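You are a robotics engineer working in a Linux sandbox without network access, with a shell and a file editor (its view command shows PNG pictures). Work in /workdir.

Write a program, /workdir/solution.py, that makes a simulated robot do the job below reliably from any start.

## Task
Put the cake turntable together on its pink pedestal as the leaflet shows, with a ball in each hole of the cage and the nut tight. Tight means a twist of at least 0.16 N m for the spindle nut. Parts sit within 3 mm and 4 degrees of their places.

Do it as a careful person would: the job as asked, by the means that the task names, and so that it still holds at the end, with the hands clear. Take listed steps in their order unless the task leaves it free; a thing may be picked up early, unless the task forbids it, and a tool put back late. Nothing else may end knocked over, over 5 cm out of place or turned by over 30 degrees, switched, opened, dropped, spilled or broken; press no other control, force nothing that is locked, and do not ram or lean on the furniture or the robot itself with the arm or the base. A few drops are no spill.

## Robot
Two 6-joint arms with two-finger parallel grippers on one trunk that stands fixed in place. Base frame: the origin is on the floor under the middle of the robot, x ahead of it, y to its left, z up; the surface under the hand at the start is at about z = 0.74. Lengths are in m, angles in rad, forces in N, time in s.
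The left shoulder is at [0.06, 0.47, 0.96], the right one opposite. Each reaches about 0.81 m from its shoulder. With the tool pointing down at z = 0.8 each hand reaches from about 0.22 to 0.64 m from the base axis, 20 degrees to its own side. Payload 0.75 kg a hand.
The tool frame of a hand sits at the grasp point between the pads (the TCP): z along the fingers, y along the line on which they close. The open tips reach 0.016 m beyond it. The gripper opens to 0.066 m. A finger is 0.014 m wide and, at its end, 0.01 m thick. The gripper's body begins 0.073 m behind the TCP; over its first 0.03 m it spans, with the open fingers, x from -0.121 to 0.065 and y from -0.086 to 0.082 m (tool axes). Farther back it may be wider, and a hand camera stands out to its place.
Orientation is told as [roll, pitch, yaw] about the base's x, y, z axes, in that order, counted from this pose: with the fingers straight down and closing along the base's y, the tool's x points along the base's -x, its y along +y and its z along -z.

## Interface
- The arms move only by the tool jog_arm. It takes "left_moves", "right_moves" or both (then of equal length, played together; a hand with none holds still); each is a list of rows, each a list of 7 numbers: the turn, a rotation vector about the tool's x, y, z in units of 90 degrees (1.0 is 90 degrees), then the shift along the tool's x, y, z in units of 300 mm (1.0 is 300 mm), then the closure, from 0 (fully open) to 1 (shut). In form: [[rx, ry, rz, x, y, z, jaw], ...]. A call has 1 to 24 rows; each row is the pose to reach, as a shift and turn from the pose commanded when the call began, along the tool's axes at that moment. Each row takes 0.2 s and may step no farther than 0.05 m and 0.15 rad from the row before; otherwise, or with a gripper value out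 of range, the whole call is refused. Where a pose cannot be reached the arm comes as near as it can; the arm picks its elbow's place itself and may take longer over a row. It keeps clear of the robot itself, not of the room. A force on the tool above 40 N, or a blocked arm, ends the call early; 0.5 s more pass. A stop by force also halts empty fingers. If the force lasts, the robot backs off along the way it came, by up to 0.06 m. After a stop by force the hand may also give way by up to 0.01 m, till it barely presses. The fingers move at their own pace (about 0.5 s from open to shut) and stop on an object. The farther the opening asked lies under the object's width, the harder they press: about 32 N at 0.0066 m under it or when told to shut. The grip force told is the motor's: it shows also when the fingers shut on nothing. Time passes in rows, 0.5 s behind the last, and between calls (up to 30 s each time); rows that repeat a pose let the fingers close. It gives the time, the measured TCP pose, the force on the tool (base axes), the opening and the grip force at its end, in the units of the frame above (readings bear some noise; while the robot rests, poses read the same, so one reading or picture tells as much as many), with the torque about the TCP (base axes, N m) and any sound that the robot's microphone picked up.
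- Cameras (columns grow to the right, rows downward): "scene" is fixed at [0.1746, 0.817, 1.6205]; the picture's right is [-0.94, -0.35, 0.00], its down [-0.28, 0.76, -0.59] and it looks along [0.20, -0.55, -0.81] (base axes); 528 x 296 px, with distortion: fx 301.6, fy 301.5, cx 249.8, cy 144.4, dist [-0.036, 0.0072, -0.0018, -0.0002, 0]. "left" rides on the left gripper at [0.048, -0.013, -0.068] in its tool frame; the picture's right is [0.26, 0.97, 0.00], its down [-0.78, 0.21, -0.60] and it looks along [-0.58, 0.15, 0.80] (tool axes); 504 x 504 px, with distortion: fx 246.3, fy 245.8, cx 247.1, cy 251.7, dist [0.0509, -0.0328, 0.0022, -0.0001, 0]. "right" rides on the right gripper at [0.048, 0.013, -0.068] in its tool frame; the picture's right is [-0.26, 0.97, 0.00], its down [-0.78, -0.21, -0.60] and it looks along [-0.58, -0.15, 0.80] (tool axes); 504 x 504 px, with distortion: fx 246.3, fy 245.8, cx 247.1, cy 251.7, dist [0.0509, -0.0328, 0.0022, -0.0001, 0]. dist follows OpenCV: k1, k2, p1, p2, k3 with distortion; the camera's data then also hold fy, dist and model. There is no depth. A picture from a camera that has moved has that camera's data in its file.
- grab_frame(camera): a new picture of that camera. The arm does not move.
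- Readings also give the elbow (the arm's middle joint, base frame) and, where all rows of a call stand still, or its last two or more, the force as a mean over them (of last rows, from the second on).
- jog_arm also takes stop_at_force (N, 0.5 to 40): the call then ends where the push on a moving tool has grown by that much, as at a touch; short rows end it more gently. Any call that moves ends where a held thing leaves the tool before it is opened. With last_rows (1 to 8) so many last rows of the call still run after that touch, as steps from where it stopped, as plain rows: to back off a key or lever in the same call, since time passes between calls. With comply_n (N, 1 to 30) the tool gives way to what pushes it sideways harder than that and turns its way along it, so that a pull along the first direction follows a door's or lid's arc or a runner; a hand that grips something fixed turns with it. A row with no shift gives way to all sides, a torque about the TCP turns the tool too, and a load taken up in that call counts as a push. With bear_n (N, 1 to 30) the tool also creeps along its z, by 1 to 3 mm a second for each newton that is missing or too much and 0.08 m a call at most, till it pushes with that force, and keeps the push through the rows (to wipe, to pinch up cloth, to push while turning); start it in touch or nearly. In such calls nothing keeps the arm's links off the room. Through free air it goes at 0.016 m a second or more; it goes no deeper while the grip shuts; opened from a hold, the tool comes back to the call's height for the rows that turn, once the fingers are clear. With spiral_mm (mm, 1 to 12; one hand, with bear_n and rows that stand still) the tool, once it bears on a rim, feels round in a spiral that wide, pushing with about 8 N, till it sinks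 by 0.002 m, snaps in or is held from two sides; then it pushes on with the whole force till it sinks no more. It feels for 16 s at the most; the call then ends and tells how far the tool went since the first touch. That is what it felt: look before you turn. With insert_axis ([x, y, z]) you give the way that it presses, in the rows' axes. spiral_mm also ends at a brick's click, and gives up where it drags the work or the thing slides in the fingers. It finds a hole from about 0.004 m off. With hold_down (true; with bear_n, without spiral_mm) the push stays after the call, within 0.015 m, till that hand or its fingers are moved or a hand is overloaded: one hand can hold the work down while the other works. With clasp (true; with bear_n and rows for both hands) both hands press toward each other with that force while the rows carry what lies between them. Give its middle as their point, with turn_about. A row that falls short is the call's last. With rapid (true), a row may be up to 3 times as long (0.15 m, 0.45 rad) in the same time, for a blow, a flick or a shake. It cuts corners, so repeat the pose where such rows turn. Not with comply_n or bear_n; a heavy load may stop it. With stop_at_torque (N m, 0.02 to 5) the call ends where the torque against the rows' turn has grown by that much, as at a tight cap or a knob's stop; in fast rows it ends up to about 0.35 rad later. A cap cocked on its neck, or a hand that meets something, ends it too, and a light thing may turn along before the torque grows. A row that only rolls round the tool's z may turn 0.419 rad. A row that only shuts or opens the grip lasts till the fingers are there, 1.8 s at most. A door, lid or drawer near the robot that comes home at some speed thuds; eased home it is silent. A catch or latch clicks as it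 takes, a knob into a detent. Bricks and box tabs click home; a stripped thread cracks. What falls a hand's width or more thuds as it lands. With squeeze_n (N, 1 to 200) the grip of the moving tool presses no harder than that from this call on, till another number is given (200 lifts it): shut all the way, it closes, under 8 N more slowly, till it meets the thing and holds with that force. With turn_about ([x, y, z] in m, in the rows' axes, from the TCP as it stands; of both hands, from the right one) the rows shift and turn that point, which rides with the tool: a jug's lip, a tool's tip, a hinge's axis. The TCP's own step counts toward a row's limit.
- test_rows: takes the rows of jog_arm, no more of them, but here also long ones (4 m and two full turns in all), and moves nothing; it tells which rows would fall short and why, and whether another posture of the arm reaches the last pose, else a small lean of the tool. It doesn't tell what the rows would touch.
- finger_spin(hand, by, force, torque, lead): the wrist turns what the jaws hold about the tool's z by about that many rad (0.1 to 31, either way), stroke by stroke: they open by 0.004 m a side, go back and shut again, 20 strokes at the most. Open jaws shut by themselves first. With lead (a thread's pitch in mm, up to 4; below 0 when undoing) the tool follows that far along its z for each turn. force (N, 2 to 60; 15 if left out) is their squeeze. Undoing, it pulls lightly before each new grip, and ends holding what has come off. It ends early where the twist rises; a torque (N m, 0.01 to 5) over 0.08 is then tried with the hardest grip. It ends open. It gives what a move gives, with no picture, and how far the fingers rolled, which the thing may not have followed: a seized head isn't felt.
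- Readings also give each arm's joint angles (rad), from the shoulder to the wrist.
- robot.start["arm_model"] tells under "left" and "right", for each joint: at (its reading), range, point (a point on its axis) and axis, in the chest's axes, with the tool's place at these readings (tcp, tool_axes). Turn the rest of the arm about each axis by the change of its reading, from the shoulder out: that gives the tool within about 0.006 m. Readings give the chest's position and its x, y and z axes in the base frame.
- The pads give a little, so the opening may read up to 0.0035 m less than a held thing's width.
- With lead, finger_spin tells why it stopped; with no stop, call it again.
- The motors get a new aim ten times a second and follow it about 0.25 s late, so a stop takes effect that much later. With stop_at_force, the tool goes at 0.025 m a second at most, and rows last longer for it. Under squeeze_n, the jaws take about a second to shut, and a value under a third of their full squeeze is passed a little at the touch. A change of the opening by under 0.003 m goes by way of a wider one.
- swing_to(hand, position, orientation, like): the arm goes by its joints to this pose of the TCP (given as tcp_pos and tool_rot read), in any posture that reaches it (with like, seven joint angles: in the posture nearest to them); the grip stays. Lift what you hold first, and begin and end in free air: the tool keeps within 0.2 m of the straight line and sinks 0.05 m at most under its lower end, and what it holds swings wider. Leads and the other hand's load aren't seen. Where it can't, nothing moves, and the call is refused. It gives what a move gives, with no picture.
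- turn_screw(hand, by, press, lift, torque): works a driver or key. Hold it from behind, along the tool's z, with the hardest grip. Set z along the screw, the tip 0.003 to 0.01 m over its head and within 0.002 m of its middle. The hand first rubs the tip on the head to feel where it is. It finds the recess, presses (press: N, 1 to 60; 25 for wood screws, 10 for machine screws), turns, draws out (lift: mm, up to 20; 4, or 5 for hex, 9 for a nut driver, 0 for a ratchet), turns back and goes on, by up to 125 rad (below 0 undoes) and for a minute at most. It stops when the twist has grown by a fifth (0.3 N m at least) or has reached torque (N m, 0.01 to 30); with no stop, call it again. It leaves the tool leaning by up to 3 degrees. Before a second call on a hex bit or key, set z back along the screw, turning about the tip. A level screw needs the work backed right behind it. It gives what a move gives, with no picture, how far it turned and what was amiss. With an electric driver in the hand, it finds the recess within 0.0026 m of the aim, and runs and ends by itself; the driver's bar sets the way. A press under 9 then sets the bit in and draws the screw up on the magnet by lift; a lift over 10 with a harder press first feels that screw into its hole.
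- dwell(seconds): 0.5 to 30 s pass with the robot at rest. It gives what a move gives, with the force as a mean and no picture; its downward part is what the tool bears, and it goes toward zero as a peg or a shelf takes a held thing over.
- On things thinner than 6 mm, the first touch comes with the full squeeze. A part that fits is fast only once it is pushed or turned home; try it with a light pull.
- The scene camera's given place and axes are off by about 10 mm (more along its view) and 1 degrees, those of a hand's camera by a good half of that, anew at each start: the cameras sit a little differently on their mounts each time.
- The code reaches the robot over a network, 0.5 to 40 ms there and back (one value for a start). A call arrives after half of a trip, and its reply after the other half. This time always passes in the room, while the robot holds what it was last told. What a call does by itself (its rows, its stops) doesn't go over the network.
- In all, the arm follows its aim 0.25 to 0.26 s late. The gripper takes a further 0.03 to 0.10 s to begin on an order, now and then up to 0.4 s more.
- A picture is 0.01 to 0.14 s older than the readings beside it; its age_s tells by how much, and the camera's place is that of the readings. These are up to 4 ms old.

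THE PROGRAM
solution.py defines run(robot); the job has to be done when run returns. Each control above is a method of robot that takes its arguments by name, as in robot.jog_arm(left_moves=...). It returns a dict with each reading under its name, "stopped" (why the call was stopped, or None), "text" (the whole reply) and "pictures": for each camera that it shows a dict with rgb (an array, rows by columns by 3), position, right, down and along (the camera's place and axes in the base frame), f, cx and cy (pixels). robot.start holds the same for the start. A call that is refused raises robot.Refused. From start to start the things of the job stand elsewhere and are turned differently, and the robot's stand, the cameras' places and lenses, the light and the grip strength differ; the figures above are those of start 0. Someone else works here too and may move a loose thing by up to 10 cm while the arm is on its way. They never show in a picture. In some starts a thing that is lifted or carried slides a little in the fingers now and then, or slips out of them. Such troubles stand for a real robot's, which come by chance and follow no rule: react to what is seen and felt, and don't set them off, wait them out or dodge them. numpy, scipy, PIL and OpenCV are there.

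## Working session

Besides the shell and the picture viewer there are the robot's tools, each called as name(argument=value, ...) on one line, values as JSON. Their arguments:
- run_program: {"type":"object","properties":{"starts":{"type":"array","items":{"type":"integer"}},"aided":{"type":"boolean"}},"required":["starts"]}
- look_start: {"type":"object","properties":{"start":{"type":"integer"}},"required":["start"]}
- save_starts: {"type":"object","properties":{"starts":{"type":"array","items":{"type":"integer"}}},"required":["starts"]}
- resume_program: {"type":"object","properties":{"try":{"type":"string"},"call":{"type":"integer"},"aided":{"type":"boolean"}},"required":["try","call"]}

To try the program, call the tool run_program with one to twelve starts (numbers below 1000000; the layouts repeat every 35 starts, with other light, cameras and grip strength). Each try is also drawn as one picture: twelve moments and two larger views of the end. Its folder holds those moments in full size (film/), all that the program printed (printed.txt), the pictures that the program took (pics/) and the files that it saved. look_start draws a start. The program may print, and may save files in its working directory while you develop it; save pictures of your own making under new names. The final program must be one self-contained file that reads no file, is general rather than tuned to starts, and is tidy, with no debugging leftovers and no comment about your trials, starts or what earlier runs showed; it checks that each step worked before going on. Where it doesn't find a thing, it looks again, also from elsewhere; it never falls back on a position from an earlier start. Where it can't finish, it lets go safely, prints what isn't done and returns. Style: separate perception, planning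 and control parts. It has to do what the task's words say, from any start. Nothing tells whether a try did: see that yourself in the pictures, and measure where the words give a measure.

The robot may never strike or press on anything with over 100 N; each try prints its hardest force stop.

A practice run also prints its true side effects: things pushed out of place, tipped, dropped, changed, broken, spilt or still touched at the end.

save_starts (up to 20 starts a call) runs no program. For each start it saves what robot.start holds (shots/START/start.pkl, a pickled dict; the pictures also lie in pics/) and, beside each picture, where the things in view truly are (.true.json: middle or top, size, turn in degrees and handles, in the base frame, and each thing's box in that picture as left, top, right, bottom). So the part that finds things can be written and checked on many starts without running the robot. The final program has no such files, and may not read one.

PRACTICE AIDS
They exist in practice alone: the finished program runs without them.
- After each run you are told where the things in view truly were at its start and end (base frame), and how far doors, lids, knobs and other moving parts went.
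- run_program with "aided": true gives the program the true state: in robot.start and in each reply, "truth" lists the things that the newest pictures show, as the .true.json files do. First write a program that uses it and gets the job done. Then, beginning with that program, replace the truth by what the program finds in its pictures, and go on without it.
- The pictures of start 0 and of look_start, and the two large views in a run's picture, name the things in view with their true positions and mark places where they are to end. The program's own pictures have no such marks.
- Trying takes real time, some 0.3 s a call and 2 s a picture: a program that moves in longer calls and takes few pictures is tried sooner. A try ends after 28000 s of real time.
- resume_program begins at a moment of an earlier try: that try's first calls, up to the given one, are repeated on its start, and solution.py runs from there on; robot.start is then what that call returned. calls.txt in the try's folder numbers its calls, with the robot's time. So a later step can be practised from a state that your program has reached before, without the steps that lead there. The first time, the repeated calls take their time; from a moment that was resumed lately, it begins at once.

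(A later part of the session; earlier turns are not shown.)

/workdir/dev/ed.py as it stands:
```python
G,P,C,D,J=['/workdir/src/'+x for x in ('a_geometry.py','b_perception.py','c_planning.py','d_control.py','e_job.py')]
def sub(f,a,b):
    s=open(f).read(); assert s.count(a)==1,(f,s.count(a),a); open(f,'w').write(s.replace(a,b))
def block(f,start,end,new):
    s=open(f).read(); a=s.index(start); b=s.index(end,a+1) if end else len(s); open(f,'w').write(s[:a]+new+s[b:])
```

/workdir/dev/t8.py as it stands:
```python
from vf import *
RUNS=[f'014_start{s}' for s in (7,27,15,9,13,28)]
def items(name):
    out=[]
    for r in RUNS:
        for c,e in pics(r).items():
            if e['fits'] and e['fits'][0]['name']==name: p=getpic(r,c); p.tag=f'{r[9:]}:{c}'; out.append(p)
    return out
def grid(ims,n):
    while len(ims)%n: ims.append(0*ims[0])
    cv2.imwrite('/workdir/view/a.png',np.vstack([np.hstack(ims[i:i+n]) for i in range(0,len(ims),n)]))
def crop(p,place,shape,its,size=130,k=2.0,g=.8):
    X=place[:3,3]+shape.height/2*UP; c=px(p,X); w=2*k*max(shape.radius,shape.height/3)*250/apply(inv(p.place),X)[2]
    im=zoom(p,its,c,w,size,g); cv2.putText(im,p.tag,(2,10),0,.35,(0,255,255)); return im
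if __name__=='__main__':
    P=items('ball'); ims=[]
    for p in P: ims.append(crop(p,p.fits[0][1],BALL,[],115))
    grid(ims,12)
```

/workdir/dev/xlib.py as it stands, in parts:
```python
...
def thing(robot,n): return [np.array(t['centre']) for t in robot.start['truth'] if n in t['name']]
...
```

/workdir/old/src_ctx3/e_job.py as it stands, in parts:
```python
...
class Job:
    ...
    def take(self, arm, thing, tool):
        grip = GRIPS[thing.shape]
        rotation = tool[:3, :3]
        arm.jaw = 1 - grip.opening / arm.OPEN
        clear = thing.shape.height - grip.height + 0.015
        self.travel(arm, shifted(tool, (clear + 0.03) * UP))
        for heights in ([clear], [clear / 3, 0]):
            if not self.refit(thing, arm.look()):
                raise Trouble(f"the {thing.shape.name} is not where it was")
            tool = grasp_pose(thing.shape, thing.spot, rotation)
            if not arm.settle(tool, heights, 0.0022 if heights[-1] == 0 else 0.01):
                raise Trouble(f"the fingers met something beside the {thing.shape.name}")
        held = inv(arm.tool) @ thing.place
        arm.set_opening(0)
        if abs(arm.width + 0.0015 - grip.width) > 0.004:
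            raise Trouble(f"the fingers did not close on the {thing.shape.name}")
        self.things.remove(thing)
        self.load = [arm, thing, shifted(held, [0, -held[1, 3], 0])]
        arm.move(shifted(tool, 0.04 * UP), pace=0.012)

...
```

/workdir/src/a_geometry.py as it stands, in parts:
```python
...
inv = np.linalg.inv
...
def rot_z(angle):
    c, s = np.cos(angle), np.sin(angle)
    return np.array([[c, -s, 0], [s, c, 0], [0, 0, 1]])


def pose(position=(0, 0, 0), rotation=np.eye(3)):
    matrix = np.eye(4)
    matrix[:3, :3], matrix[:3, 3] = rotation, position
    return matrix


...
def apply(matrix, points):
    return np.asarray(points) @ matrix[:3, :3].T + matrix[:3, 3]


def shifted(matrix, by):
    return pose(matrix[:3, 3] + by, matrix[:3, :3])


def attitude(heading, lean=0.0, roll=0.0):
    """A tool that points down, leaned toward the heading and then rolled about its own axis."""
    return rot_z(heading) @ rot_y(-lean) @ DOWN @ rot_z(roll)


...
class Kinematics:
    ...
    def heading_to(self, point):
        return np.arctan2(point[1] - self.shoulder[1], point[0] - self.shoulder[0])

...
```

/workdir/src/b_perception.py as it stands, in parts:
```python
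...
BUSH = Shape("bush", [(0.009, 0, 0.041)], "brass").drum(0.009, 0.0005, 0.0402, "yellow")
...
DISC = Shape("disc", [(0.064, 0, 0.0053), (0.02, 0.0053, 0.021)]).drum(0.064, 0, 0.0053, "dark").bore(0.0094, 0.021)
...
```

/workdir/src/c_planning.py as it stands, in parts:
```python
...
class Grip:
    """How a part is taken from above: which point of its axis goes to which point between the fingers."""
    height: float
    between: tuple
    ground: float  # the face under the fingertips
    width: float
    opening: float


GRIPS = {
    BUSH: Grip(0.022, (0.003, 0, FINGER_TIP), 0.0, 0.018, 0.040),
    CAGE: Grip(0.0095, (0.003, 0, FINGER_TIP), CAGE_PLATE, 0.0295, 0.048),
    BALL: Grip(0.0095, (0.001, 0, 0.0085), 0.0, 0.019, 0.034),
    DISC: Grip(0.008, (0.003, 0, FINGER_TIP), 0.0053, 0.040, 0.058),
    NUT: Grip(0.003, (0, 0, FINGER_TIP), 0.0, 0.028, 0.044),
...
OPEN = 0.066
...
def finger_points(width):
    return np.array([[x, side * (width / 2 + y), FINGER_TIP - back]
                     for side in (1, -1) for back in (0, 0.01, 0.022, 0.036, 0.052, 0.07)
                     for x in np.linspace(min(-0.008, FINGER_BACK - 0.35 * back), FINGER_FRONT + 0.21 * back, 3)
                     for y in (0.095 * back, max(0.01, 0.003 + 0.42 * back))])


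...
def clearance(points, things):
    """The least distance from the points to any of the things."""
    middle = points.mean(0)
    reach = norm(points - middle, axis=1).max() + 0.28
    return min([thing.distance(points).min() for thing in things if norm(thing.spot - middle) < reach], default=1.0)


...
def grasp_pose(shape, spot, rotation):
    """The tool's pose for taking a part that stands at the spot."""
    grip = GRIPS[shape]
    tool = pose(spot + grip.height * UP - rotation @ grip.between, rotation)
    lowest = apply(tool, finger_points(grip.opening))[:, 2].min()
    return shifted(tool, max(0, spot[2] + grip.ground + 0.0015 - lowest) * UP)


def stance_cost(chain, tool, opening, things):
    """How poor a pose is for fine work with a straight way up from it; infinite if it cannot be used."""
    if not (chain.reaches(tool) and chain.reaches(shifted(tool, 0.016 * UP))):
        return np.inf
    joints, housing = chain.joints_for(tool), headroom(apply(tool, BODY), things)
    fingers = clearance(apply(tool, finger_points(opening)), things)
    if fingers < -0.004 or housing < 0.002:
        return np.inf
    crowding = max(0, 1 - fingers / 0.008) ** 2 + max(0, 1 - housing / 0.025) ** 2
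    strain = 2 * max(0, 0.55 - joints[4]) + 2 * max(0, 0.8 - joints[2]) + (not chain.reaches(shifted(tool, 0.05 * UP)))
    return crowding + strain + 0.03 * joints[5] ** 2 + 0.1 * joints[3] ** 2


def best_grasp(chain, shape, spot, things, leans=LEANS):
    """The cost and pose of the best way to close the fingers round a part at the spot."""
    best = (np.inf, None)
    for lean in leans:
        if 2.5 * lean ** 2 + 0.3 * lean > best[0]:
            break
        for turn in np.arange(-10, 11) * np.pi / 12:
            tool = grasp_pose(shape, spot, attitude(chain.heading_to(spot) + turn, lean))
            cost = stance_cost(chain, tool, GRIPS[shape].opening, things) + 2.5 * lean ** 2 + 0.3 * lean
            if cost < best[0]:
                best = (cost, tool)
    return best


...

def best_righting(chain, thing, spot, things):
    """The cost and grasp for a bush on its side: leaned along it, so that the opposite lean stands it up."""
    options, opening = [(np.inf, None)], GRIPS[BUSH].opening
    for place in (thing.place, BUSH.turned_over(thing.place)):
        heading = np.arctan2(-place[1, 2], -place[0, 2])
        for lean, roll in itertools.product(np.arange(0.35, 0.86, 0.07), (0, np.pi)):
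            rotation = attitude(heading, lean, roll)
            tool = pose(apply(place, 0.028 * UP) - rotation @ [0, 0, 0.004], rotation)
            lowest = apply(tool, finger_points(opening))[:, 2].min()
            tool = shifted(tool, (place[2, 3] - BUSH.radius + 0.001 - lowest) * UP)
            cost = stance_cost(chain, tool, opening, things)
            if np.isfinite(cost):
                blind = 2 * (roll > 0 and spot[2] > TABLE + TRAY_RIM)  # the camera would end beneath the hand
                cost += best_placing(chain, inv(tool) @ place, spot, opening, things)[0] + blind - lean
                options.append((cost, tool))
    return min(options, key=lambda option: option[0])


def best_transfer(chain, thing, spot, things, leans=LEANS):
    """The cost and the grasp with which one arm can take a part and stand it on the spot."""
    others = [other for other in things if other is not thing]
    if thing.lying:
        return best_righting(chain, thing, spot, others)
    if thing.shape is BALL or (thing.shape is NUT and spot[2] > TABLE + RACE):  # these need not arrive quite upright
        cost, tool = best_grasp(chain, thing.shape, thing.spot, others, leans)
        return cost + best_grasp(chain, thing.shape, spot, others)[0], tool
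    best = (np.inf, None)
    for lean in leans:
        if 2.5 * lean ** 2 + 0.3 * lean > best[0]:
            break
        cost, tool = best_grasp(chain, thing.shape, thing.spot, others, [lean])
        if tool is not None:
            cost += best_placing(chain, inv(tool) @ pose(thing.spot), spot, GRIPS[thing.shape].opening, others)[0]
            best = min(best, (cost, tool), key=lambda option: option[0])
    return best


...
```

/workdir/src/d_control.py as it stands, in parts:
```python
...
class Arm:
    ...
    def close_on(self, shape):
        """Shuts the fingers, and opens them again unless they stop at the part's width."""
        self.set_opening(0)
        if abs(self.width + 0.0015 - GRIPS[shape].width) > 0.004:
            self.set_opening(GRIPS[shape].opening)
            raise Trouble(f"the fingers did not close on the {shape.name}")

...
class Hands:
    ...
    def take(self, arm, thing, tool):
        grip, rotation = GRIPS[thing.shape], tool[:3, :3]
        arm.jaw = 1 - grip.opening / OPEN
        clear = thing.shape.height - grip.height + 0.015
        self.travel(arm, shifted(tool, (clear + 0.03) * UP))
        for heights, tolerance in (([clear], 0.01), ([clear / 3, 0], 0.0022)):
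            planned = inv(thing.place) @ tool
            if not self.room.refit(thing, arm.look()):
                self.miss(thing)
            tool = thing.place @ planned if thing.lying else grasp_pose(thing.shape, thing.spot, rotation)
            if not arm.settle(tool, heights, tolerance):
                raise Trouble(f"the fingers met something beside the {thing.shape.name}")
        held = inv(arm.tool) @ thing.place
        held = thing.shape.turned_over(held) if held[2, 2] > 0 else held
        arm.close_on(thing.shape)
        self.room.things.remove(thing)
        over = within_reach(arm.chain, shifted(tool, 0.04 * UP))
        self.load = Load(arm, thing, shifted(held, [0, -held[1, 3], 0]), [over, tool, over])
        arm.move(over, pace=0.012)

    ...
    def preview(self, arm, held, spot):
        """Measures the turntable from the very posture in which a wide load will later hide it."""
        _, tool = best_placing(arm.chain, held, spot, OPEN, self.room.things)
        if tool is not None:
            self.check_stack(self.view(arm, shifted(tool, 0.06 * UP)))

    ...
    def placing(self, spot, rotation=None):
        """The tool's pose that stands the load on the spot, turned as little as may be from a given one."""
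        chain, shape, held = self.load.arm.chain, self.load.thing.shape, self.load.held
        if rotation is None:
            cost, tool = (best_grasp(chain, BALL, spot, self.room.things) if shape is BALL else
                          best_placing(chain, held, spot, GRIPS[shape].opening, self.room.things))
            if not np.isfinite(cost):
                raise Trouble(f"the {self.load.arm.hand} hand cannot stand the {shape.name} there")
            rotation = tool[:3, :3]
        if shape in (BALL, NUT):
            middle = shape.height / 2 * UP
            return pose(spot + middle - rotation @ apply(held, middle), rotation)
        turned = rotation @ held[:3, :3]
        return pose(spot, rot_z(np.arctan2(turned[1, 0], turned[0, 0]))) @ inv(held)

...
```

```bash
cd /workdir && cat dev/off3.py dev/t30.py dev/vf.py dev/harness.py dev/rec.py; ls runs | tail -30
```

```text
from t8 import *
import pickle as _pk
exec(''.join(open(f).read() for f in sorted(glob.glob('/workdir/src/[de]_*.py'))))
def ck(run,k=1):
    class U(_pk.Unpickler):
        def persistent_load(s,i): return None if i=='robot' else SH[i[1:]] if i[0]=='S' else globals()[i[1:]]
    return U(open(f'/workdir/runs/{run}/ck{k}.pkl','rb')).load()
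def frame(job,s,things=None):
    pl={t.shape.name:t.spot for t in things or job.things if t.shape in (PEDESTAL,CAGE,DISC)}
    A=np.array([where(s,n)[0][:2] for n in pl]); B=np.array([v[:2] for v in pl.values()]); a,b=A-A.mean(0),B-B.mean(0)
    th=np.arctan2((a[:,0]*b[:,1]-a[:,1]*b[:,0]).sum(),(a*b).sum()); R=rot_z(th); return pose(np.r_[B.mean(0),0]-R@np.r_[A.mean(0),0],R)
SURV=[(f'014_start{s}',s) for s in (7,27,15,9,13,28)]+[(f'012_start{s}',s) for s in (0,2,5,31)]
from off3 import *
import vf,re
def pic(run,job,n):
    e=vf.pics(run)[n]; arm=job.hands.left if e['hand']=='left' else job.hands.right
    return Picture(arm.camera,vf.unpack(e['shot'])['pictures'][e['hand']],e['last'][e['hand']+'_width'])
if __name__=='__main__':
  ims=[]
  for run,k,ns,g in (('026_start103',5,(167,169,174,176),(.282,-.041)),('026_start75',5,(139,141,146,148),(.278,-.100))):
    job=ck(run,k); b=min(job.room.loose(BALL),key=lambda t:norm(t.spot[:2]-g)); tray=min(job.room.loose(TRAY),key=lambda t:norm(t.spot-b.spot))
    print(b.spot.round(4),apply(inv(tray.place),b.spot).round(4))
    for n in ns:
        p=pic(run,job,n); job.room.refit(b,p)
        f=fit(TRAY,tray.place,[p],[.004,.004,1e-4,1e-4,1e-4,.01],WIDE); print(n,b.spot.round(4),'tray',(f.place-tray.place)[:3,3].round(4),round(f.share,2),f.count,apply(inv(f.place),b.spot).round(4))
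        ims.append(vf.zoom(p,[(BALL,b.place,(0,255,0)),(TRAY,f.place,(0,0,255))],vf.px(p,b.spot+.0095*UP),110,330,.8))
  cv2.imwrite('/workdir/view/a.png',np.vstack([np.hstack(ims[:4]),np.hstack(ims[4:])]))
# vf.py RUN:CALL[:W[:gamma]] ... -> view/a.png : pictures with the fits that followed
from off2 import *
SH={v.name:v for v in list(globals().values()) if isinstance(v,Shape)}
_C={}
def pics(run):
    if run in _C: return _C[run]
    L=load(run); st=unpack(L[0][2]); out={}; n=-1; last=st; cur=None
    base=0
    try: base=int(open(f'/workdir/runs/{run}/dev.txt').readline().split()[0])
    except Exception: pass
    for name,kw,r in L:
        if name=='note':
            if cur is not None and kw=='fit': cur['fits'].append(r)
            continue
        n+=1
        if name=='grab_frame': cur=out[n+base]=dict(hand=kw['camera'],shot=r,last=last,fits=[])
        elif 'time' in r: last=r
    _C[run]=out; return out
def getpic(run,call):
    O=pics(run); e=O[call]; h=e['hand']; s=-1 if h=='left' else 1
    shot=unpack(e['shot'])['pictures'][h]
    cam=Camera(shot,Kinematics([.06,-.47*s,.96],s),np.delete(e['last'][h+'_joint angles'],2))
    f=e['fits'][0] if e['fits'] else next((x['fits'][0] for x in O.values() if x['fits'] and x['hand']==h),None)
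    if f: cam.mount=cam.by_fingers=f['mount']; cam.gains=f['gains']; cam.chain.errors=f['errors']; cam.told=f['told']
    p=Picture(cam,shot,e['last'][h+'_width']); p.fits=[(SH[f['name']],p.place@f['rel'],f) for f in e['fits'] if f['name'] in SH]; p.truth=e['shot'].get('truth'); return p
if __name__=='__main__':
    ims=[]; size=int(__import__('os').environ.get('SZ',450))
    for a in sys.argv[1:]:
        a=a.split(':'); p=getpic(a[0],int(a[1])); w=float(a[2]) if len(a)>2 else 504; g=float(a[3]) if len(a)>3 else .8
        c=(252,252) if w>=500 or not p.fits else px(p,p.fits[0][1][:3,3]+p.fits[0][0].height/2*UP)
        if len(a)>5: c=(float(a[4]),float(a[5]))
        items=[] if g<0 else [(s,pl,(0,255,0)) for s,pl,_ in p.fits]
        im=zoom(p,items,c,w,size,abs(g)); cv2.putText(im,a[0][-8:]+':'+a[1],(4,14),0,.45,(0,255,255)); ims.append(im)
    n=min(len(ims),int(__import__('os').environ.get('NC',3)))
    while len(ims)%n: ims.append(0*ims[0])
    cv2.imwrite('/workdir/view/a.png',np.vstack([np.hstack(ims[i:i+n]) for i in range(0,len(ims),n)]))
import io as _io, sys as _sys
_SH={v.name:v for v in list(globals().values()) if isinstance(v,Shape)}
class _P(_pk.Pickler):
    def persistent_id(s,o):
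        if isinstance(o,Shape) and _SH.get(o.name) is o: return 'S'+o.name
        if isinstance(o,Recorder): return 'robot'
        if isinstance(o,type) and globals().get(o.__name__) is o and o.__module__==Job.__module__: return 'C'+o.__name__
def _dump(job,f):
    job.room.sightings=[]
    for a in job.hands.arms: a.reply={k:v for k,v in a.reply.items() if k!='pictures'}
    _P(open(f,'wb')).dump(job)
def _load(f,robot):
    class U(_pk.Unpickler):
        def persistent_load(s,i): return robot if i=='robot' else _SH[i[1:]] if i[0]=='S' else globals()[i[1:]]
    return U(open(f,'rb')).load()
_LOG=open('dev.txt','w') if 'runs' in __import__('os').getcwd() or 1 else None
_R=[None]
def _say(*a):
    r=_R[0]; n=r.base+sum(c[0]!='note' for c in r.calls)-1 if r else 0
    print(n,*[np.round(x*1e3,1).tolist() if isinstance(x,np.ndarray) else round(x,3) if isinstance(x,float) else x for x in a],file=_LOG,flush=True)
_fit0=fit
def fit(shape,guess,pictures,doubt,*a,**k):
    f=_fit0(shape,guess,pictures,doubt,*a,**k)
    if _R[0] and _R[0].on and len(pictures)==1:
        _say('  fit',shape.name,f.place[:3,3],'moved',f.place[:3,3]-guess[:3,3],'tilt',f.place[:2,2],float(f.share),f.count) if shape.name not in('holes',"platter's side",'socket') or len(k)+len(a)==1 and doubt[0]==.003 else 0
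        p=pictures[0]; _R[0].note('fit',name=shape.name,count=f.count,shape=(shape.bodies,shape.edges,shape.walls) if shape.name=='turntable' else None,rel=inv(p.place)@f.place,guess=inv(p.place)@guess,share=f.share,mount=p.camera.mount,gains=p.camera.gains,errors=p.camera.chain.errors,told=p.camera.told)
    return f
_move0=Arm.move
def _move(s,*t,**k):
    r=_move0(s,*t,**k)
    if _R[0].on: _say(' ',s.hand[0],'move',t[-1][:3,3],'lean %.2f'%np.arccos(min(1,-t[-1][2,2])),'miss',s.tool[:3,3]-t[-1][:3,3],'w %.1f'%(s.width*1e3),r or '')
    return r
Arm.move=_move
_open0=Arm.set_opening
def _open(s,w,*a,**k):
    r=_open0(s,w,*a,**k); _say(' ',s.hand[0],'jaw',w,'w %.1f'%(s.width*1e3),s.reply[s.hand+'_grasp_force'],r or ''); return r
Arm.set_opening=_open
_held0=fit_held
def fit_held(shape,held,picture):
    h=_held0(shape,held,picture); _say('  held',shape.name,*((h[:3,3],h[:3,2],'at',(picture.tool@h)[:3,3],(picture.tool@h)[:2,2]) if h is not None else ['NONE'])); return h
_rough0=roughness
def roughness(p,s):
    r=_rough0(p,s); print(' r %s'%(r if r is None else round(r,2)),end='',file=_LOG); return r
_roll0=Arm.roll
def _roll(s,*a,**k):
    r=_roll0(s,*a,**k); _say('  roll %.3f -> %.3f wind %.2f'%(a[0],s.joints[5],s.wind_up),s.reply[s.hand+'_ft_torque'][2],s.tool[:3,3],'w %.1f'%(s.width*1e3),s.reply['stopped'] or ''); return r
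_nudge0=Arm.nudge
def _nudge(s,by):
    _nudge0(s,by); _say('  nudge',by,s.tool[:3,3])
Arm.nudge=_nudge
Arm.roll=_roll
_print=print
def print(*a,**k):
    if 'file' not in k and a and str(a[0]).startswith('Trouble'): _say('!!',*a); _sys.exc_info()[0] in (Trouble,None) or _say(_tb.format_exc()); a=('[%d]'%(_R[0].base+sum(c[0]!='note' for c in _R[0].calls)-1),a[0][9:70]); k={'end':' '}
    _print(*a,**k)
def run(robot):
    robot=_R[0]=Recorder(robot); robot.base=0; robot.on=False; first=0
    try:
        if RESUME:
            job=_load(f'/workdir/runs/{RESUME[0]}/ck{RESUME[1]}.pkl',robot); first=RESUME[1]; robot.base=job.ncall
        else: job=Job(robot)
        for k,(name,step) in list(enumerate(job.steps()))[first:LAST]:
            job.ncall=robot.base+sum(c[0]!='note' for c in robot.calls)-1; robot.on=k>0
            _dump(job,f'ck{k}.pkl'); _say('STEP',k,name); t0=_tm.process_time(); ok=job.persist(step); _say('cpu',_tm.process_time()-t0)
            if k==0:
                for t in job.room.things: _say(t.shape.name,t.spot)
            if not ok: print('FAILED',k,name); break
        else:
            job.ncall=robot.base+sum(c[0]!='note' for c in robot.calls)-1; _dump(job,f'ck{k+1}.pkl'); _say('STEP',k+1); print('ok',k)
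        if LAST>20: job.persist(job.withdraw)
    except Exception: print(_tb.format_exc()[-600:])
    robot.save()


# ---------------------------------------------------------------- dev harness
import pickle as _pk, time as _tm, traceback as _tb
class Recorder:
    def __init__(s,robot):
        s._r=robot; s.start=robot.start; s.Refused=robot.Refused; s.calls=[('start',{},s._pack(robot.start))]
    def _pack(s,r):
        r=dict(r)
        if r.get('pictures'): r['pictures']={k:{**v,'rgb':cv2.imencode('.png',v['rgb'],[cv2.IMWRITE_PNG_COMPRESSION,1])[1]} for k,v in r['pictures'].items()}
        return r
    def __getattr__(s,n):
        def f(**kw):
            r=getattr(s._r,n)(**kw); s.calls.append((n,kw,s._pack(r))); return r
        return f
    def note(s,tag,**kw): s.calls.append(('note',tag,kw))
    def save(s): _pk.dump(s.calls,open('log.pkl','wb'))
018_start0
019_start0
020_start0
021_start0
021_start20
021_start27
021_start7
022_start27
023_start27
024_start38
024_start42
024_start44
024_start47
024_start55
024_start57
024_start61
024_start68
025_start42
026_start100
026_start103
026_start38
026_start75
026_start77
026_start81
026_start82
026_start90
026_start91
026_start92
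026_start94
026_start96
```

```bash
cd /workdir/dev && export OMP_NUM_THREADS=1 OPENBLAS_NUM_THREADS=1 && mkdir -p ../old/src_ctx7 && cp ../src/*.py ../old/src_ctx7/ && cat > p1.py <<'EOF'
from ed import *
sub(C,'''    opening: float


GRIPS''','''    opening: float
    slides: tuple = (0.0,)  # how far along the pads it may sit off that point


GRIPS''')
sub(C,'BALL: Grip(0.0095, (0.001, 0, 0.0085), 0.0, 0.019, 0.034),','BALL: Grip(0.0095, (0.0005, 0, 0.0085), 0.0, 0.019, 0.034, (0.0, -0.0035, 0.0035)),')
sub(C,'''def stance_cost(chain, tool, opening, things):''','''def stance_cost(chain, tool, grip, things):''')
sub(C,'''    fingers = clearance(apply(tool, finger_points(opening)), things)
    if fingers < -0.004''','''    fingers = clearance(apply(tool, np.r_[finger_points(grip.opening), finger_points(grip.width)]), things)
    if fingers < -0.004''')
block(C,'''        for turn in np.arange(-10, 11) * np.pi / 12:
            tool = grasp_pose''','''def best_righting''','''        for turn, slide in itertools.product(np.arange(-10, 11) * np.pi / 12, GRIPS[shape].slides):
            rotation = attitude(chain.heading_to(spot) + turn, lean)
            tool = grasp_pose(shape, spot + slide * rotation[:, 0] * [1, 1, 0], rotation)
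            cost = stance_cost(chain, tool, GRIPS[shape], things) + 2.5 * lean ** 2 + 0.3 * lean + 30 * abs(slide)
            if cost < best[0]:
                best = (cost, tool)
    return best


def best_placing(chain, held, spot, grip, things):
    """The cost and tool pose for standing a round part upright on a spot; held is its pose in the hand."""
    tools = [pose(spot, rot_z(turn)) @ inv(held) for turn in np.arange(36) * np.pi / 18]
    return min(((stance_cost(chain, tool, grip, things), tool) for tool in tools), key=lambda option: option[0])


''')
sub(C,'options, opening = [(np.inf, None)], GRIPS[BUSH].opening','options, grip = [(np.inf, None)], GRIPS[BUSH]')
sub(C,'''finger_points(opening))[:, 2].min()
            tool = shifted(tool, (place''','''finger_points(grip.opening))[:, 2].min()
            tool = shifted(tool, (place''')
sub(C,'cost = stance_cost(chain, tool, opening, things)\n','cost = stance_cost(chain, tool, grip, things)\n')
sub(C,'inv(tool) @ place, spot, opening, things)','inv(tool) @ place, spot, grip, things)')
sub(C,'spot, GRIPS[thing.shape].opening, others)','spot, GRIPS[thing.shape], others)')
sub(D,'best_placing(arm.chain, held, spot, OPEN, self.room.things)','best_placing(arm.chain, held, spot, GRIPS[DISC], self.room.things)')
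sub(D,'best_placing(chain, held, spot, GRIPS[shape].opening, self.room.things)','best_placing(chain, held, spot, GRIPS[shape], self.room.things)')
sub(D,'''        grip, rotation = GRIPS[thing.shape], tool[:3, :3]
''','''        grip = GRIPS[thing.shape]
''')
sub(D,'''            planned = inv(thing.place) @ tool
''','''            before = thing.place
''')
sub(D,'''tool = thing.place @ planned if thing.lying else grasp_pose(thing.shape, thing.spot, rotation)''','''tool = thing.place @ inv(before) @ tool if thing.lying else shifted(tool, thing.spot - before[:3, 3])''')
sub(D,'''if abs(self.width + 0.0015 - GRIPS[shape].width) > 0.004:''','''if not -0.0045 < self.width - GRIPS[shape].width < 0.0008:''')
EOF
python3 p1.py; grep -h "jaw 0 " ../runs/02[46]_*/dev.txt | awk '{print $6}' | sort -n | uniq -c | awk '{printf "%s:%s ", $2,$1}'
```

```text
0.2:2 13.6:1 13.8:1 14.0:1 14.1:1 16.0:3 16.1:1 16.3:1 16.5:1 16.6:6 16.7:8 16.8:13 16.9:28 17.0:29 17.1:32 17.2:39 17.3:24 17.4:12 17.5:7 17.6:3 20.2:2 20.6:1 20.8:1 21.4:2 22.5:1 22.7:1 24.3:1 24.7:1 26.0:1 26.1:3 26.2:2 26.3:6 26.4:11 26.5:13 26.6:13 26.7:12 26.8:20 26.9:22 27.0:13 27.1:8 27.2:6 27.3:5 27.4:3 27.5:2 27.6:1 27.7:1 27.8:3 27.9:3 28.1:3 28.2:3 28.4:1 38.6:1 38.7:2 38.8:2 38.9:2 39.0:2 39.1:4 39.2:3 39.3:6 39.4:2 39.5:2 
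```

```bash
cd /workdir && sed -n '/STEP 13/,$p' runs/026_start96/dev.txt | cut -c1-220 | head -60; echo; sed -n '/STEP 11/,$p' runs/026_start90/dev.txt | cut -c1-200 | head -150
```

```text
613 STEP 13 the platter
614   l move [368.1, 608.6, 951.5] lean 0.00 miss [-1.1, -0.8, -1.9] w 43.9 
615   fit platter [367.6, 608.5, 742.7] moved [-0.4, -0.2, 0.2] tilt [9.3, 11.1] 1.0 62
617   l move [293.2, 713.4, 840.0] lean 1.12 miss [-0.4, 1.7, -0.6] w 65.7 
618   l move [293.2, 713.4, 820.0] lean 1.12 miss [-0.1, 2.9, -1.1] w 65.7 
619   l move [293.2, 713.4, 810.0] lean 1.12 miss [0.3, 1.4, 0.4] w 65.7 
620   fit platter's side [366.3, 609.3, 742.3] moved [-1.4, 0.8, -0.4] tilt [1.1, 10.3] 0.975 275
621   l move [299.9, 702.6, 801.8] lean 1.12 miss [-1.1, -3.1, -1.2] w 65.7 
622   l move [313.5, 682.6, 790.1] lean 1.12 miss [-0.0, 0.3, 0.8] w 65.2 
623   l jaw 0 w 21.4 32.9 
625   l move [311.9, 684.8, 862.9] lean 1.75 miss [-0.6, -0.2, -1.0] w 13.8 
626   held platter [0.5, -67.0, 80.5] [-4.0, 940.0, 341.2] at [361.5, 609.6, 809.0] [97.7, -144.3]
627   l move [310.8, 691.1, 911.2] lean 1.92 miss [-0.6, -1.3, 0.0] w 13.8 
627 !! Trouble: there is no clear way for the hand.
627 !! Trouble: there is no clear way for the hand.
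628   l move [311.9, 684.8, 862.9] lean 1.75 miss [0.2, 1.8, -3.0] w 13.8 
630   l move [313.5, 682.6, 790.1] lean 1.12 miss [-1.4, 5.0, 6.2] w 20.2 
631   l jaw 0.066 w 65.9 0.1 
632   l move [291.9, 714.6, 808.7] lean 1.12 miss [-0.0, -0.0, 0.5] w 65.9 
634   l move [367.6, 608.5, 951.7] lean 0.00 miss [-1.0, 0.5, 0.4] w 65.9 
635   fit platter [366.8, 609.4, 742.9] moved [-0.8, 1.0, 0.2] tilt [12.7, 10.7] 0.97 65
637   l move [292.0, 714.1, 840.2] lean 1.12 miss [0.8, 1.2, -1.4] w 65.9 
638   l move [292.0, 714.1, 820.2] lean 1.12 miss [0.8, 1.5, -1.2] w 65.9 
639   l move [292.0, 714.1, 810.2] lean 1.12 miss [0.2, 0.6, 0.5] w 65.9 
640   fit platter's side [365.1, 609.8, 742.0] moved [-1.7, 0.4, -0.9] tilt [1.3, 10.5] 0.968 272
641   l move [298.5, 702.9, 801.5] lean 1.12 miss [-0.9, -0.8, -0.8] w 65.9 
642   l move [312.3, 682.5, 789.5] lean 1.12 miss [-0.6, 2.3, 1.6] w 65.6 
643   l jaw 0 w 21.4 32.8 
645   l move [309.6, 686.6, 858.7] lean 1.78 miss [0.2, 0.7, -0.9] w 13.7 
646   held platter [2.2, -67.3, 80.5] [-2.6, 939.0, 343.9] at [362.6, 612.4, 807.9] [79.5, -119.3]
647   l move [307.9, 690.6, 911.2] lean 1.92 miss [-1.6, -1.6, -1.8] w 13.7 
647 !! Trouble: there is no clear way for the hand.
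647 !! Trouble: there is no clear way for the hand.
647 !! Trouble: there is no clear way for the hand.
647 !! Trouble: there is no clear way for the hand.
647 cpu 14.714
647 !! Trouble: there is no clear way for the hand.
647 !! Trouble: there is no clear way for the hand.
647 !! Trouble: there is no clear way for the hand.
647 !! Trouble: there is no clear way for the hand.
647 !! Trouble: there is no clear way for the hand.
647 !! Trouble: there is no clear way for the hand.

369 STEP 11 starting the nut
370   l move [324.3, 538.3, 813.2] lean 0.00 miss [-0.2, -0.1, -0.5] w 44.5 
371   fit nut [325.9, 538.0, 740.0] moved [-1.2, -0.0, -0.0] tilt [-1.1, -0.5] 0.875 42
372   l move [325.9, 538.0, 783.2] lean 0.00 miss [-0.8, -0.4, -0.9] w 44.5 
373   fit nut [325.0, 537.8, 740.0] moved [-1.2, -0.0, 0.1] tilt [-0.2, 1.4] 0.583 28
374   l move [325.0, 537.8, 766.6] lean 0.00 miss [-0.7, -0.4, -0.4] w 44.5 
375   l move [325.0, 537.8, 758.2] lean 0.00 miss [0.1, -0.2, 0.2] w 44.5 
376   l jaw 0 w 26.4 27.5 
377   l move [325.0, 537.8, 798.2] lean 0.00 miss [-0.5, -0.6, 1.4] w 26.4 
379   l move [535.6, 130.3, 897.9] lean 0.02 miss [1.0, 0.4, -0.2] w 26.4 
380   fit nut [536.7, 131.6, 879.8] moved [-0.0, 1.0, 0.1] tilt [-23.6, -7.8] 0.8 28
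380   held nut [-0.8, -0.5, 18.4] [9.0, 15.1, -999.8] at [536.7, 131.6, 879.8] [-23.6, -7.8]
380   fit turntable [536.6, 128.6, 738.2] moved [-3.2, 1.5, -2.2] tilt [2.3, -8.0] 0.831 108
381   l move [536.7, 127.2, 877.6] lean 0.02 miss [2.3, 0.4, 2.3] w 26.4 
382   fit nut [539.1, 128.3, 861.1] moved [0.1, 0.2, -0.2] tilt [-43.6, -9.7] 0.686 24
382   held nut [-0.9, -0.6, 18.6] [9.1, 29.4, -999.5] at [539.1, 128.3, 861.1] [-43.6, -9.7]
382   fit turntable [539.2, 126.7, 740.9] moved [2.3, -1.1, 2.6] tilt [-5.3, -1.6] 0.843 97
383   l move [538.5, 125.7, 873.5] lean 0.02 miss [-1.9, 0.1, -0.0] w 26.4 
384   l move [538.5, 125.7, 870.5] lean 0.02 miss [0.1, -1.3, 0.7] w 26.4 
385   l move [538.5, 125.7, 886.5] lean 0.02 miss [-0.9, -1.1, -9.8] w 26.4 
386   l move [538.5, 125.7, 876.5] lean 0.02 miss [-0.8, -0.6, 3.3] w 26.4 
387   l move [538.5, 125.7, 870.5] lean 0.02 miss [1.7, -2.4, 9.0] w 26.4 
388   l move [538.5, 125.7, 882.5] lean 0.02 miss [-0.4, -1.0, -7.0] w 26.4 
389   fit nut [537.5, 126.3, 857.1] moved [-0.7, 0.4, -0.8] tilt [-21.2, -17.7] 0.686 24
389   held nut [-1.6, -0.2, 19.3] [12.0, 25.9, -999.6] at [537.5, 126.3, 857.1] [-21.2, -17.7]
389   fit turntable [539.7, 126.4, 740.4] moved [1.1, -0.2, -0.5] tilt [-3.6, -3.3] 0.832 99
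390   l move [539.9, 124.8, 873.8] lean 0.02 miss [-1.7, -0.1, -5.5] w 26.4 
391   l move [539.9, 124.8, 870.8] lean 0.02 miss [1.2, -0.7, -1.8] w 26.4 
392   l move [539.9, 124.8, 886.8] lean 0.02 miss [0.8, 0.1, -8.3] w 26.4 
393   l move [539.9, 124.8, 876.8] lean 0.02 miss [-0.9, 1.3, -3.1] w 26.4 
394   l move [539.9, 124.8, 870.8] lean 0.02 miss [0.1, 0.1, 1.9] w 26.4 
395   l move [539.9, 124.8, 864.0] lean 0.02 miss [1.6, -1.0, 9.1] w 26.4 
396   l move [539.9, 124.8, 882.8] lean 0.02 miss [0.7, -0.8, -4.2] w 26.4 
397   fit nut [539.4, 125.8, 858.4] moved [-0.7, 0.2, -0.9] tilt [-18.9, -9.1] 0.686 24
397   held nut [-2.2, 0.3, 20.2] [14.4, 18.2, -999.7] at [539.4, 125.8, 858.4] [-18.9, -9.1]
397   fit turntable [536.3, 128.7, 736.1] moved [-3.1, 2.7, -4.3] tilt [5.3, -10.7] 0.814 96
398   l move [539.0, 126.2, 870.4] lean 0.02 miss [0.2, -1.2, 7.6] w 26.4 
399   l move [539.0, 126.2, 879.4] lean 0.02 miss [1.7, -1.1, 3.6] w 26.4 
400   fit nut [538.8, 126.5, 863.1] moved [-0.7, 0.2, -0.8] tilt [-6.0, 0.7] 0.714 25
400   held nut [-2.7, 0.8, 21.0] [18.4, -3.6, -999.8] at [538.8, 126.5, 863.1] [-6.0, 0.7]
400   fit turntable [539.0, 126.8, 739.7] moved [2.1, -0.9, 3.6] tilt [-1.4, -4.9] 0.839 99
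401   l move [540.6, 125.6, 874.7] lean 0.02 miss [1.1, -1.1, 7.4] w 26.4 
402   l move [540.6, 125.6, 871.7] lean 0.02 miss [0.7, 1.5, 0.3] w 26.4 
402 !! Trouble: the left hand does not reach there.
403   l move [532.4, 131.4, 911.7] lean 0.02 miss [1.1, 2.1, -4.6] w 26.4 
404   l move [536.5, 127.5, 899.7] lean 0.02 miss [0.5, 1.0, -2.3] w 26.4 
405 !! Trouble: 'NoneType' object is not subscriptable.
405 Traceback (most recent call last):
  File "solution.py", line 1705, in persist
    step()
    ~~~~^^
  File "solution.py", line 1792, in start_nut
    hands.thread_on(NUT_START, THREAD_TOP, nut_attitude(arm.chain, room.on_axis(NUT_START), STROKE))
    ~~~~~~~~~~~~~~~^^^^^^^^^^^^^^^^^^^^^^^^^^^^^^^^^^^^^^^^^^^^^^^^^^^^^^^^^^^^^^^^^^^^^^^^^^^^^^^^^
  File "solution.py", line 1538, in thread_on
    self.check_stack(self.view_with_load(shifted(tool, (THREAD_TOP - rest + 0.03) * UP)))
                     ~~~~~~~~~~~~~~~~~~~^^^^^^^^^^^^^^^^^^^^^^^^^^^^^^^^^^^^^^^^^^^^^^^^
  File "solution.py", line 1532, in view_with_load
    return self.check_load()
           ~~~~~~~~~~~~~~~^^
  File "solution.py", line 1409, in check_load
    held = fit_held(self.load.thing.shape, self.load.held, picture)
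  File "solution.py", line 1887, in fit_held
    h=_held0(shape,held,picture); _say('  held',shape.name,*((h[:3,3],h[:3,2],'at',(picture.tool@h)[:3,3],(picture.tool@h)[:2,2]) if h is not None else ['NONE'])); return h
  File "solution.py", line 718, in fit_held
    found = fit(shape, picture.tool @ held, [picture], [0.002, 0.002, 0.002, tilt, tilt, 1e-4], WIDE)
                       ^^^^^^^^^^^^
  File "solution.py", line 409, in tool
    return self.camera.chain.true_pose(self.joints)
           ~~~~~~~~~~~~~~~~~~~~~~~~~~~^^^^^^^^^^^^^
  File "solution.py", line 126, in true_pose
    return shifted(self.forward(joints + self.slip(joints, errors)), errors[9:12])
                                         ~~~~~~~~~^^^^^^^^^^^^^^^^
  File "solution.py", line 122, in slip
    return errors[:6] + errors[[6, 6, 7, 8, 8, 8]] * self.levers(joints)
                                                     ~~~~~~~~~~~^^^^^^^^
  File "solution.py", line 116, in levers
    fore, (sin_roll, sin_bend), (cos_roll, cos_bend) = joints[1] + joints[2], np.sin(joints[3:5]), np.cos(joints[3:5])
                                                       ~~~~~~^^^
TypeError: 'NoneType' object is not subscriptable

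406   l move [524.3, 136.3, 939.7] lean 0.02 miss [-2.0, 2.5, -6.2] w 26.4 
408   l move [325.0, 537.8, 798.2] lean 0.00 miss [-0.6, -1.0, -0.9] w 26.4 
409   l move [325.0, 537.8, 758.2] lean 0.00 miss [-1.1, -0.9, -0.2] w 26.4 
410   l jaw 0.044 w 44.3 0.2 
411   l move [325.0, 537.8, 798.2] lean 0.00 miss [0.1, -0.8, 1.2] w 44.3 
412   l move [325.0, 537.8, 813.2] lean 0.00 miss [0.7, -1.2, 1.8] w 44.3 
413   fit nut [324.7, 537.3, 740.0] moved [-0.8, -0.0, -0.1] tilt [-1.3, -0.4] 0.708 34
414   l move [324.7, 537.3, 783.2] lean 0.00 miss [-0.3, -1.4, -0.6] w 44.3 
415   fit nut [324.1, 536.9, 739.9] moved [-1.2, -0.2, -0.1] tilt [-1.0, 0.3] 0.667 32
416   l move [324.1, 536.9, 766.4] lean 0.00 miss [-0.9, -1.3, -1.0] w 44.3 
417   l move [324.1, 536.9, 758.1] lean 0.00 miss [-0.5, -1.2, -0.4] w 44.3 
418   l jaw 0 w 26.5 27.3 
419   l move [324.1, 536.9, 798.1] lean 0.00 miss [0.1, 0.2, 1.5] w 26.5 
421   l move [534.8, 128.9, 896.5] lean 0.02 miss [0.3, 0.1, 1.6] w 26.5 
422   fit nut [535.3, 131.1, 880.5] moved [-0.5, 1.1, -0.7] tilt [-14.1, -2.2] 0.771 27
422   held nut [-1.7, -0.0, 18.5] [9.3, 7.5, -999.9] at [535.3, 131.1, 880.5] [-14.1, -2.2]
422   fit turntable [538.7, 124.1, 739.6] moved [-0.2, -2.2, -0.1] tilt [0.3, -2.1] 0.129 17
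422 !! Trouble: the pedestal is not where it was.
423   l move [526.7, 134.8, 936.5] lean 0.02 miss [0.9, 0.4, -1.9] w 26.5 
425   l move [324.1, 536.9, 798.1] lean 0.00 miss [-0.2, -0.8, -0.4] w 26.5 
426   l move [324.1, 536.9, 758.1] lean 0.00 miss [-0.6, -0.2, -0.6] w 26.5 
427   l jaw 0.044 w 44.4 0.0 
428   l move [324.1, 536.9, 798.1] lean 0.00 miss [-0.7, -0.1, 1.2] w 44.4 
430   l move [546.4, 155.8, 947.3] lean 0.18 miss [-2.0, -0.1, -5.0] w 44.4 
432   l move [529.2, 133.2, 949.6] lean 0.07 miss [0.4, -0.3, -1.7] w 44.4 
434   l move [513.3, 109.7, 947.3] lean 0.18 miss [-0.5, -0.1, 0.2] w 44.4 
437   l move [324.1, 536.9, 813.1] lean 0.00 miss [-0.2, -1.2, -0.5] w 44.4 
438   fit nut [323.7, 536.8, 740.1] moved [-0.8, -0.0, 0.2] tilt [-0.6, -0.5] 0.708 34
439   l move [323.7, 536.8, 783.3] lean 0.00 miss [-0.6, -1.4, -1.0] w 44.4 
440   fit nut [323.2, 536.6, 740.1] moved [-1.1, -0.1, -0.0] tilt [-1.4, 0.2] 0.667 32
441   l move [323.2, 536.6, 766.6] lean 0.00 miss [-0.6, -0.3, -0.3] w 44.4 
442   l move [323.2, 536.6, 758.3] lean 0.00 miss [-0.3, -0.3, -0.2] w 44.4 
443   l jaw 0 w 26.5 27.5 
444   l move [323.2, 536.6, 798.3] lean 0.00 miss [-0.2, -0.7, 0.8] w 26.5 
446   l move [535.1, 130.2, 897.2] lean 0.02 miss [1.9, -1.8, 7.1] w 26.5 
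447   fit nut [537.4, 129.6, 887.3] moved [-0.3, 1.2, 0.3] tilt [-27.9, 7.2] 0.829 29
447   held nut [-1.6, -0.4, 17.7] [9.7, 4.8, -999.9] at [537.4, 129.6, 887.3] [-27.9, 7.2]
447   fit turntable [538.5, 127.4, 740.0] moved [-0.8, -0.1, -0.2] tilt [-2.2, -5.6] 0.846 110
448   l move [538.5, 125.5, 878.7] lean 0.02 miss [1.6, 0.5, 0.3] w 26.5 
449   fit nut [539.9, 127.9, 862.3] moved [0.0, 0.5, -0.3] tilt [-25.3, -16.7] 0.686 24
449   held nut [-2.0, -0.6, 17.9] [21.4, 20.7, -999.6] at [539.9, 127.9, 862.3] [-25.3, -16.7]
449   fit turntable [540.4, 125.9, 741.1] moved [2.1, -1.0, 1.1] tilt [-5.4, -2.4] 0.852 98
450   l move [540.2, 124.0, 873.0] lean 0.02 miss [-1.1, -0.6, 4.2] w 26.5 
451   l move [540.2, 124.0, 870.0] lean 0.02 miss [1.1, -2.2, 6.2] w 26.5 
451 !! Trouble: the left hand does not reach there.
452   l move [532.1, 129.8, 910.0] lean 0.02 miss [-1.5, 1.1, -6.5] w 26.5 
454   l move [323.2, 536.6, 798.3] lean 0.00 miss [-1.6, -1.0, -1.6] w 26.5 
455   l move [323.2, 536.6, 758.3] lean 0.00 miss [-2.6, -0.8, -0.7] w 26.5 
456   l jaw 0.044 w 44.3 0.2 
457   l move [323.2, 536.6, 798.3] lean 0.00 miss [-0.9, 0.6, 0.5] w 44.3 
458   l move [323.2, 536.6, 813.3] lean 0.00 miss [1.6, -0.2, 2.1] w 44.3 
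459   fit nut [323.0, 535.7, 740.0] moved [-0.5, 0.0, -0.1] tilt [-0.9, 0.1] 0.729 35
460   l move [323.0, 535.7, 783.2] lean 0.00 miss [-0.8, -1.0, -0.3] w 44.3 
461   fit nut [322.8, 535.5, 739.6] moved [-0.9, -0.2, -0.3] tilt [-0.8, -1.3] 0.646 31
462   l move [322.8, 535.5, 766.2] lean 0.00 miss [0.1, -1.2, -0.5] w 44.3 
463   l move [322.8, 535.5, 757.8] lean 0.00 miss [-1.4, -0.3, -1.4] w 44.3 
464   l jaw 0 w 27.0 27.4 
465   l move [322.8, 535.5, 797.8] lean 0.00 miss [0.3, -0.1, 1.7] w 27.0 
467   l move [536.3, 127.5, 896.9] lean 0.03 miss [0.1, 0.5, 0.6] w 27.0 
468   fit nut [536.4, 128.9, 880.9] moved [0.1, 0.1, -0.8] tilt [-12.8, -9.4] 0.788 26
468   held nut [-1.6, -0.1, 17.6] [23.3, 6.3, -999.7] at [536.4, 128.9, 880.9] [-12.8, -9.4]
468   fit turntable [539.3, 123.1, 741.0] moved [-0.6, -2.5, -0.0] tilt [-0.0, -0.8] 0.132 17
468 !! Trouble: the pedestal is not where it was.
469   l move [528.2, 133.4, 936.9] lean 0.03 miss [0.6, 0.2, -2.8] w 27.0 
471   l move [322.8, 535.5, 797.8] lean 0.00 miss [-0.2, -0.6, -0.2] w 27.0 
472   l move [322.8, 535.5, 757.8] lean 0.00 miss [-0.8, -0.5, -1.1] w 27.0 
473   l jaw 0.044 w 44.0 0.0 
474   l move [322.8, 535.5, 797.8] lean 0.00 miss [-1.0, -0.2, 0.8] w 44.0 
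476   l move [547.5, 155.2, 947.3] lean 0.18 miss [-1.6, 0.4, -4.7] w 44.0 
```

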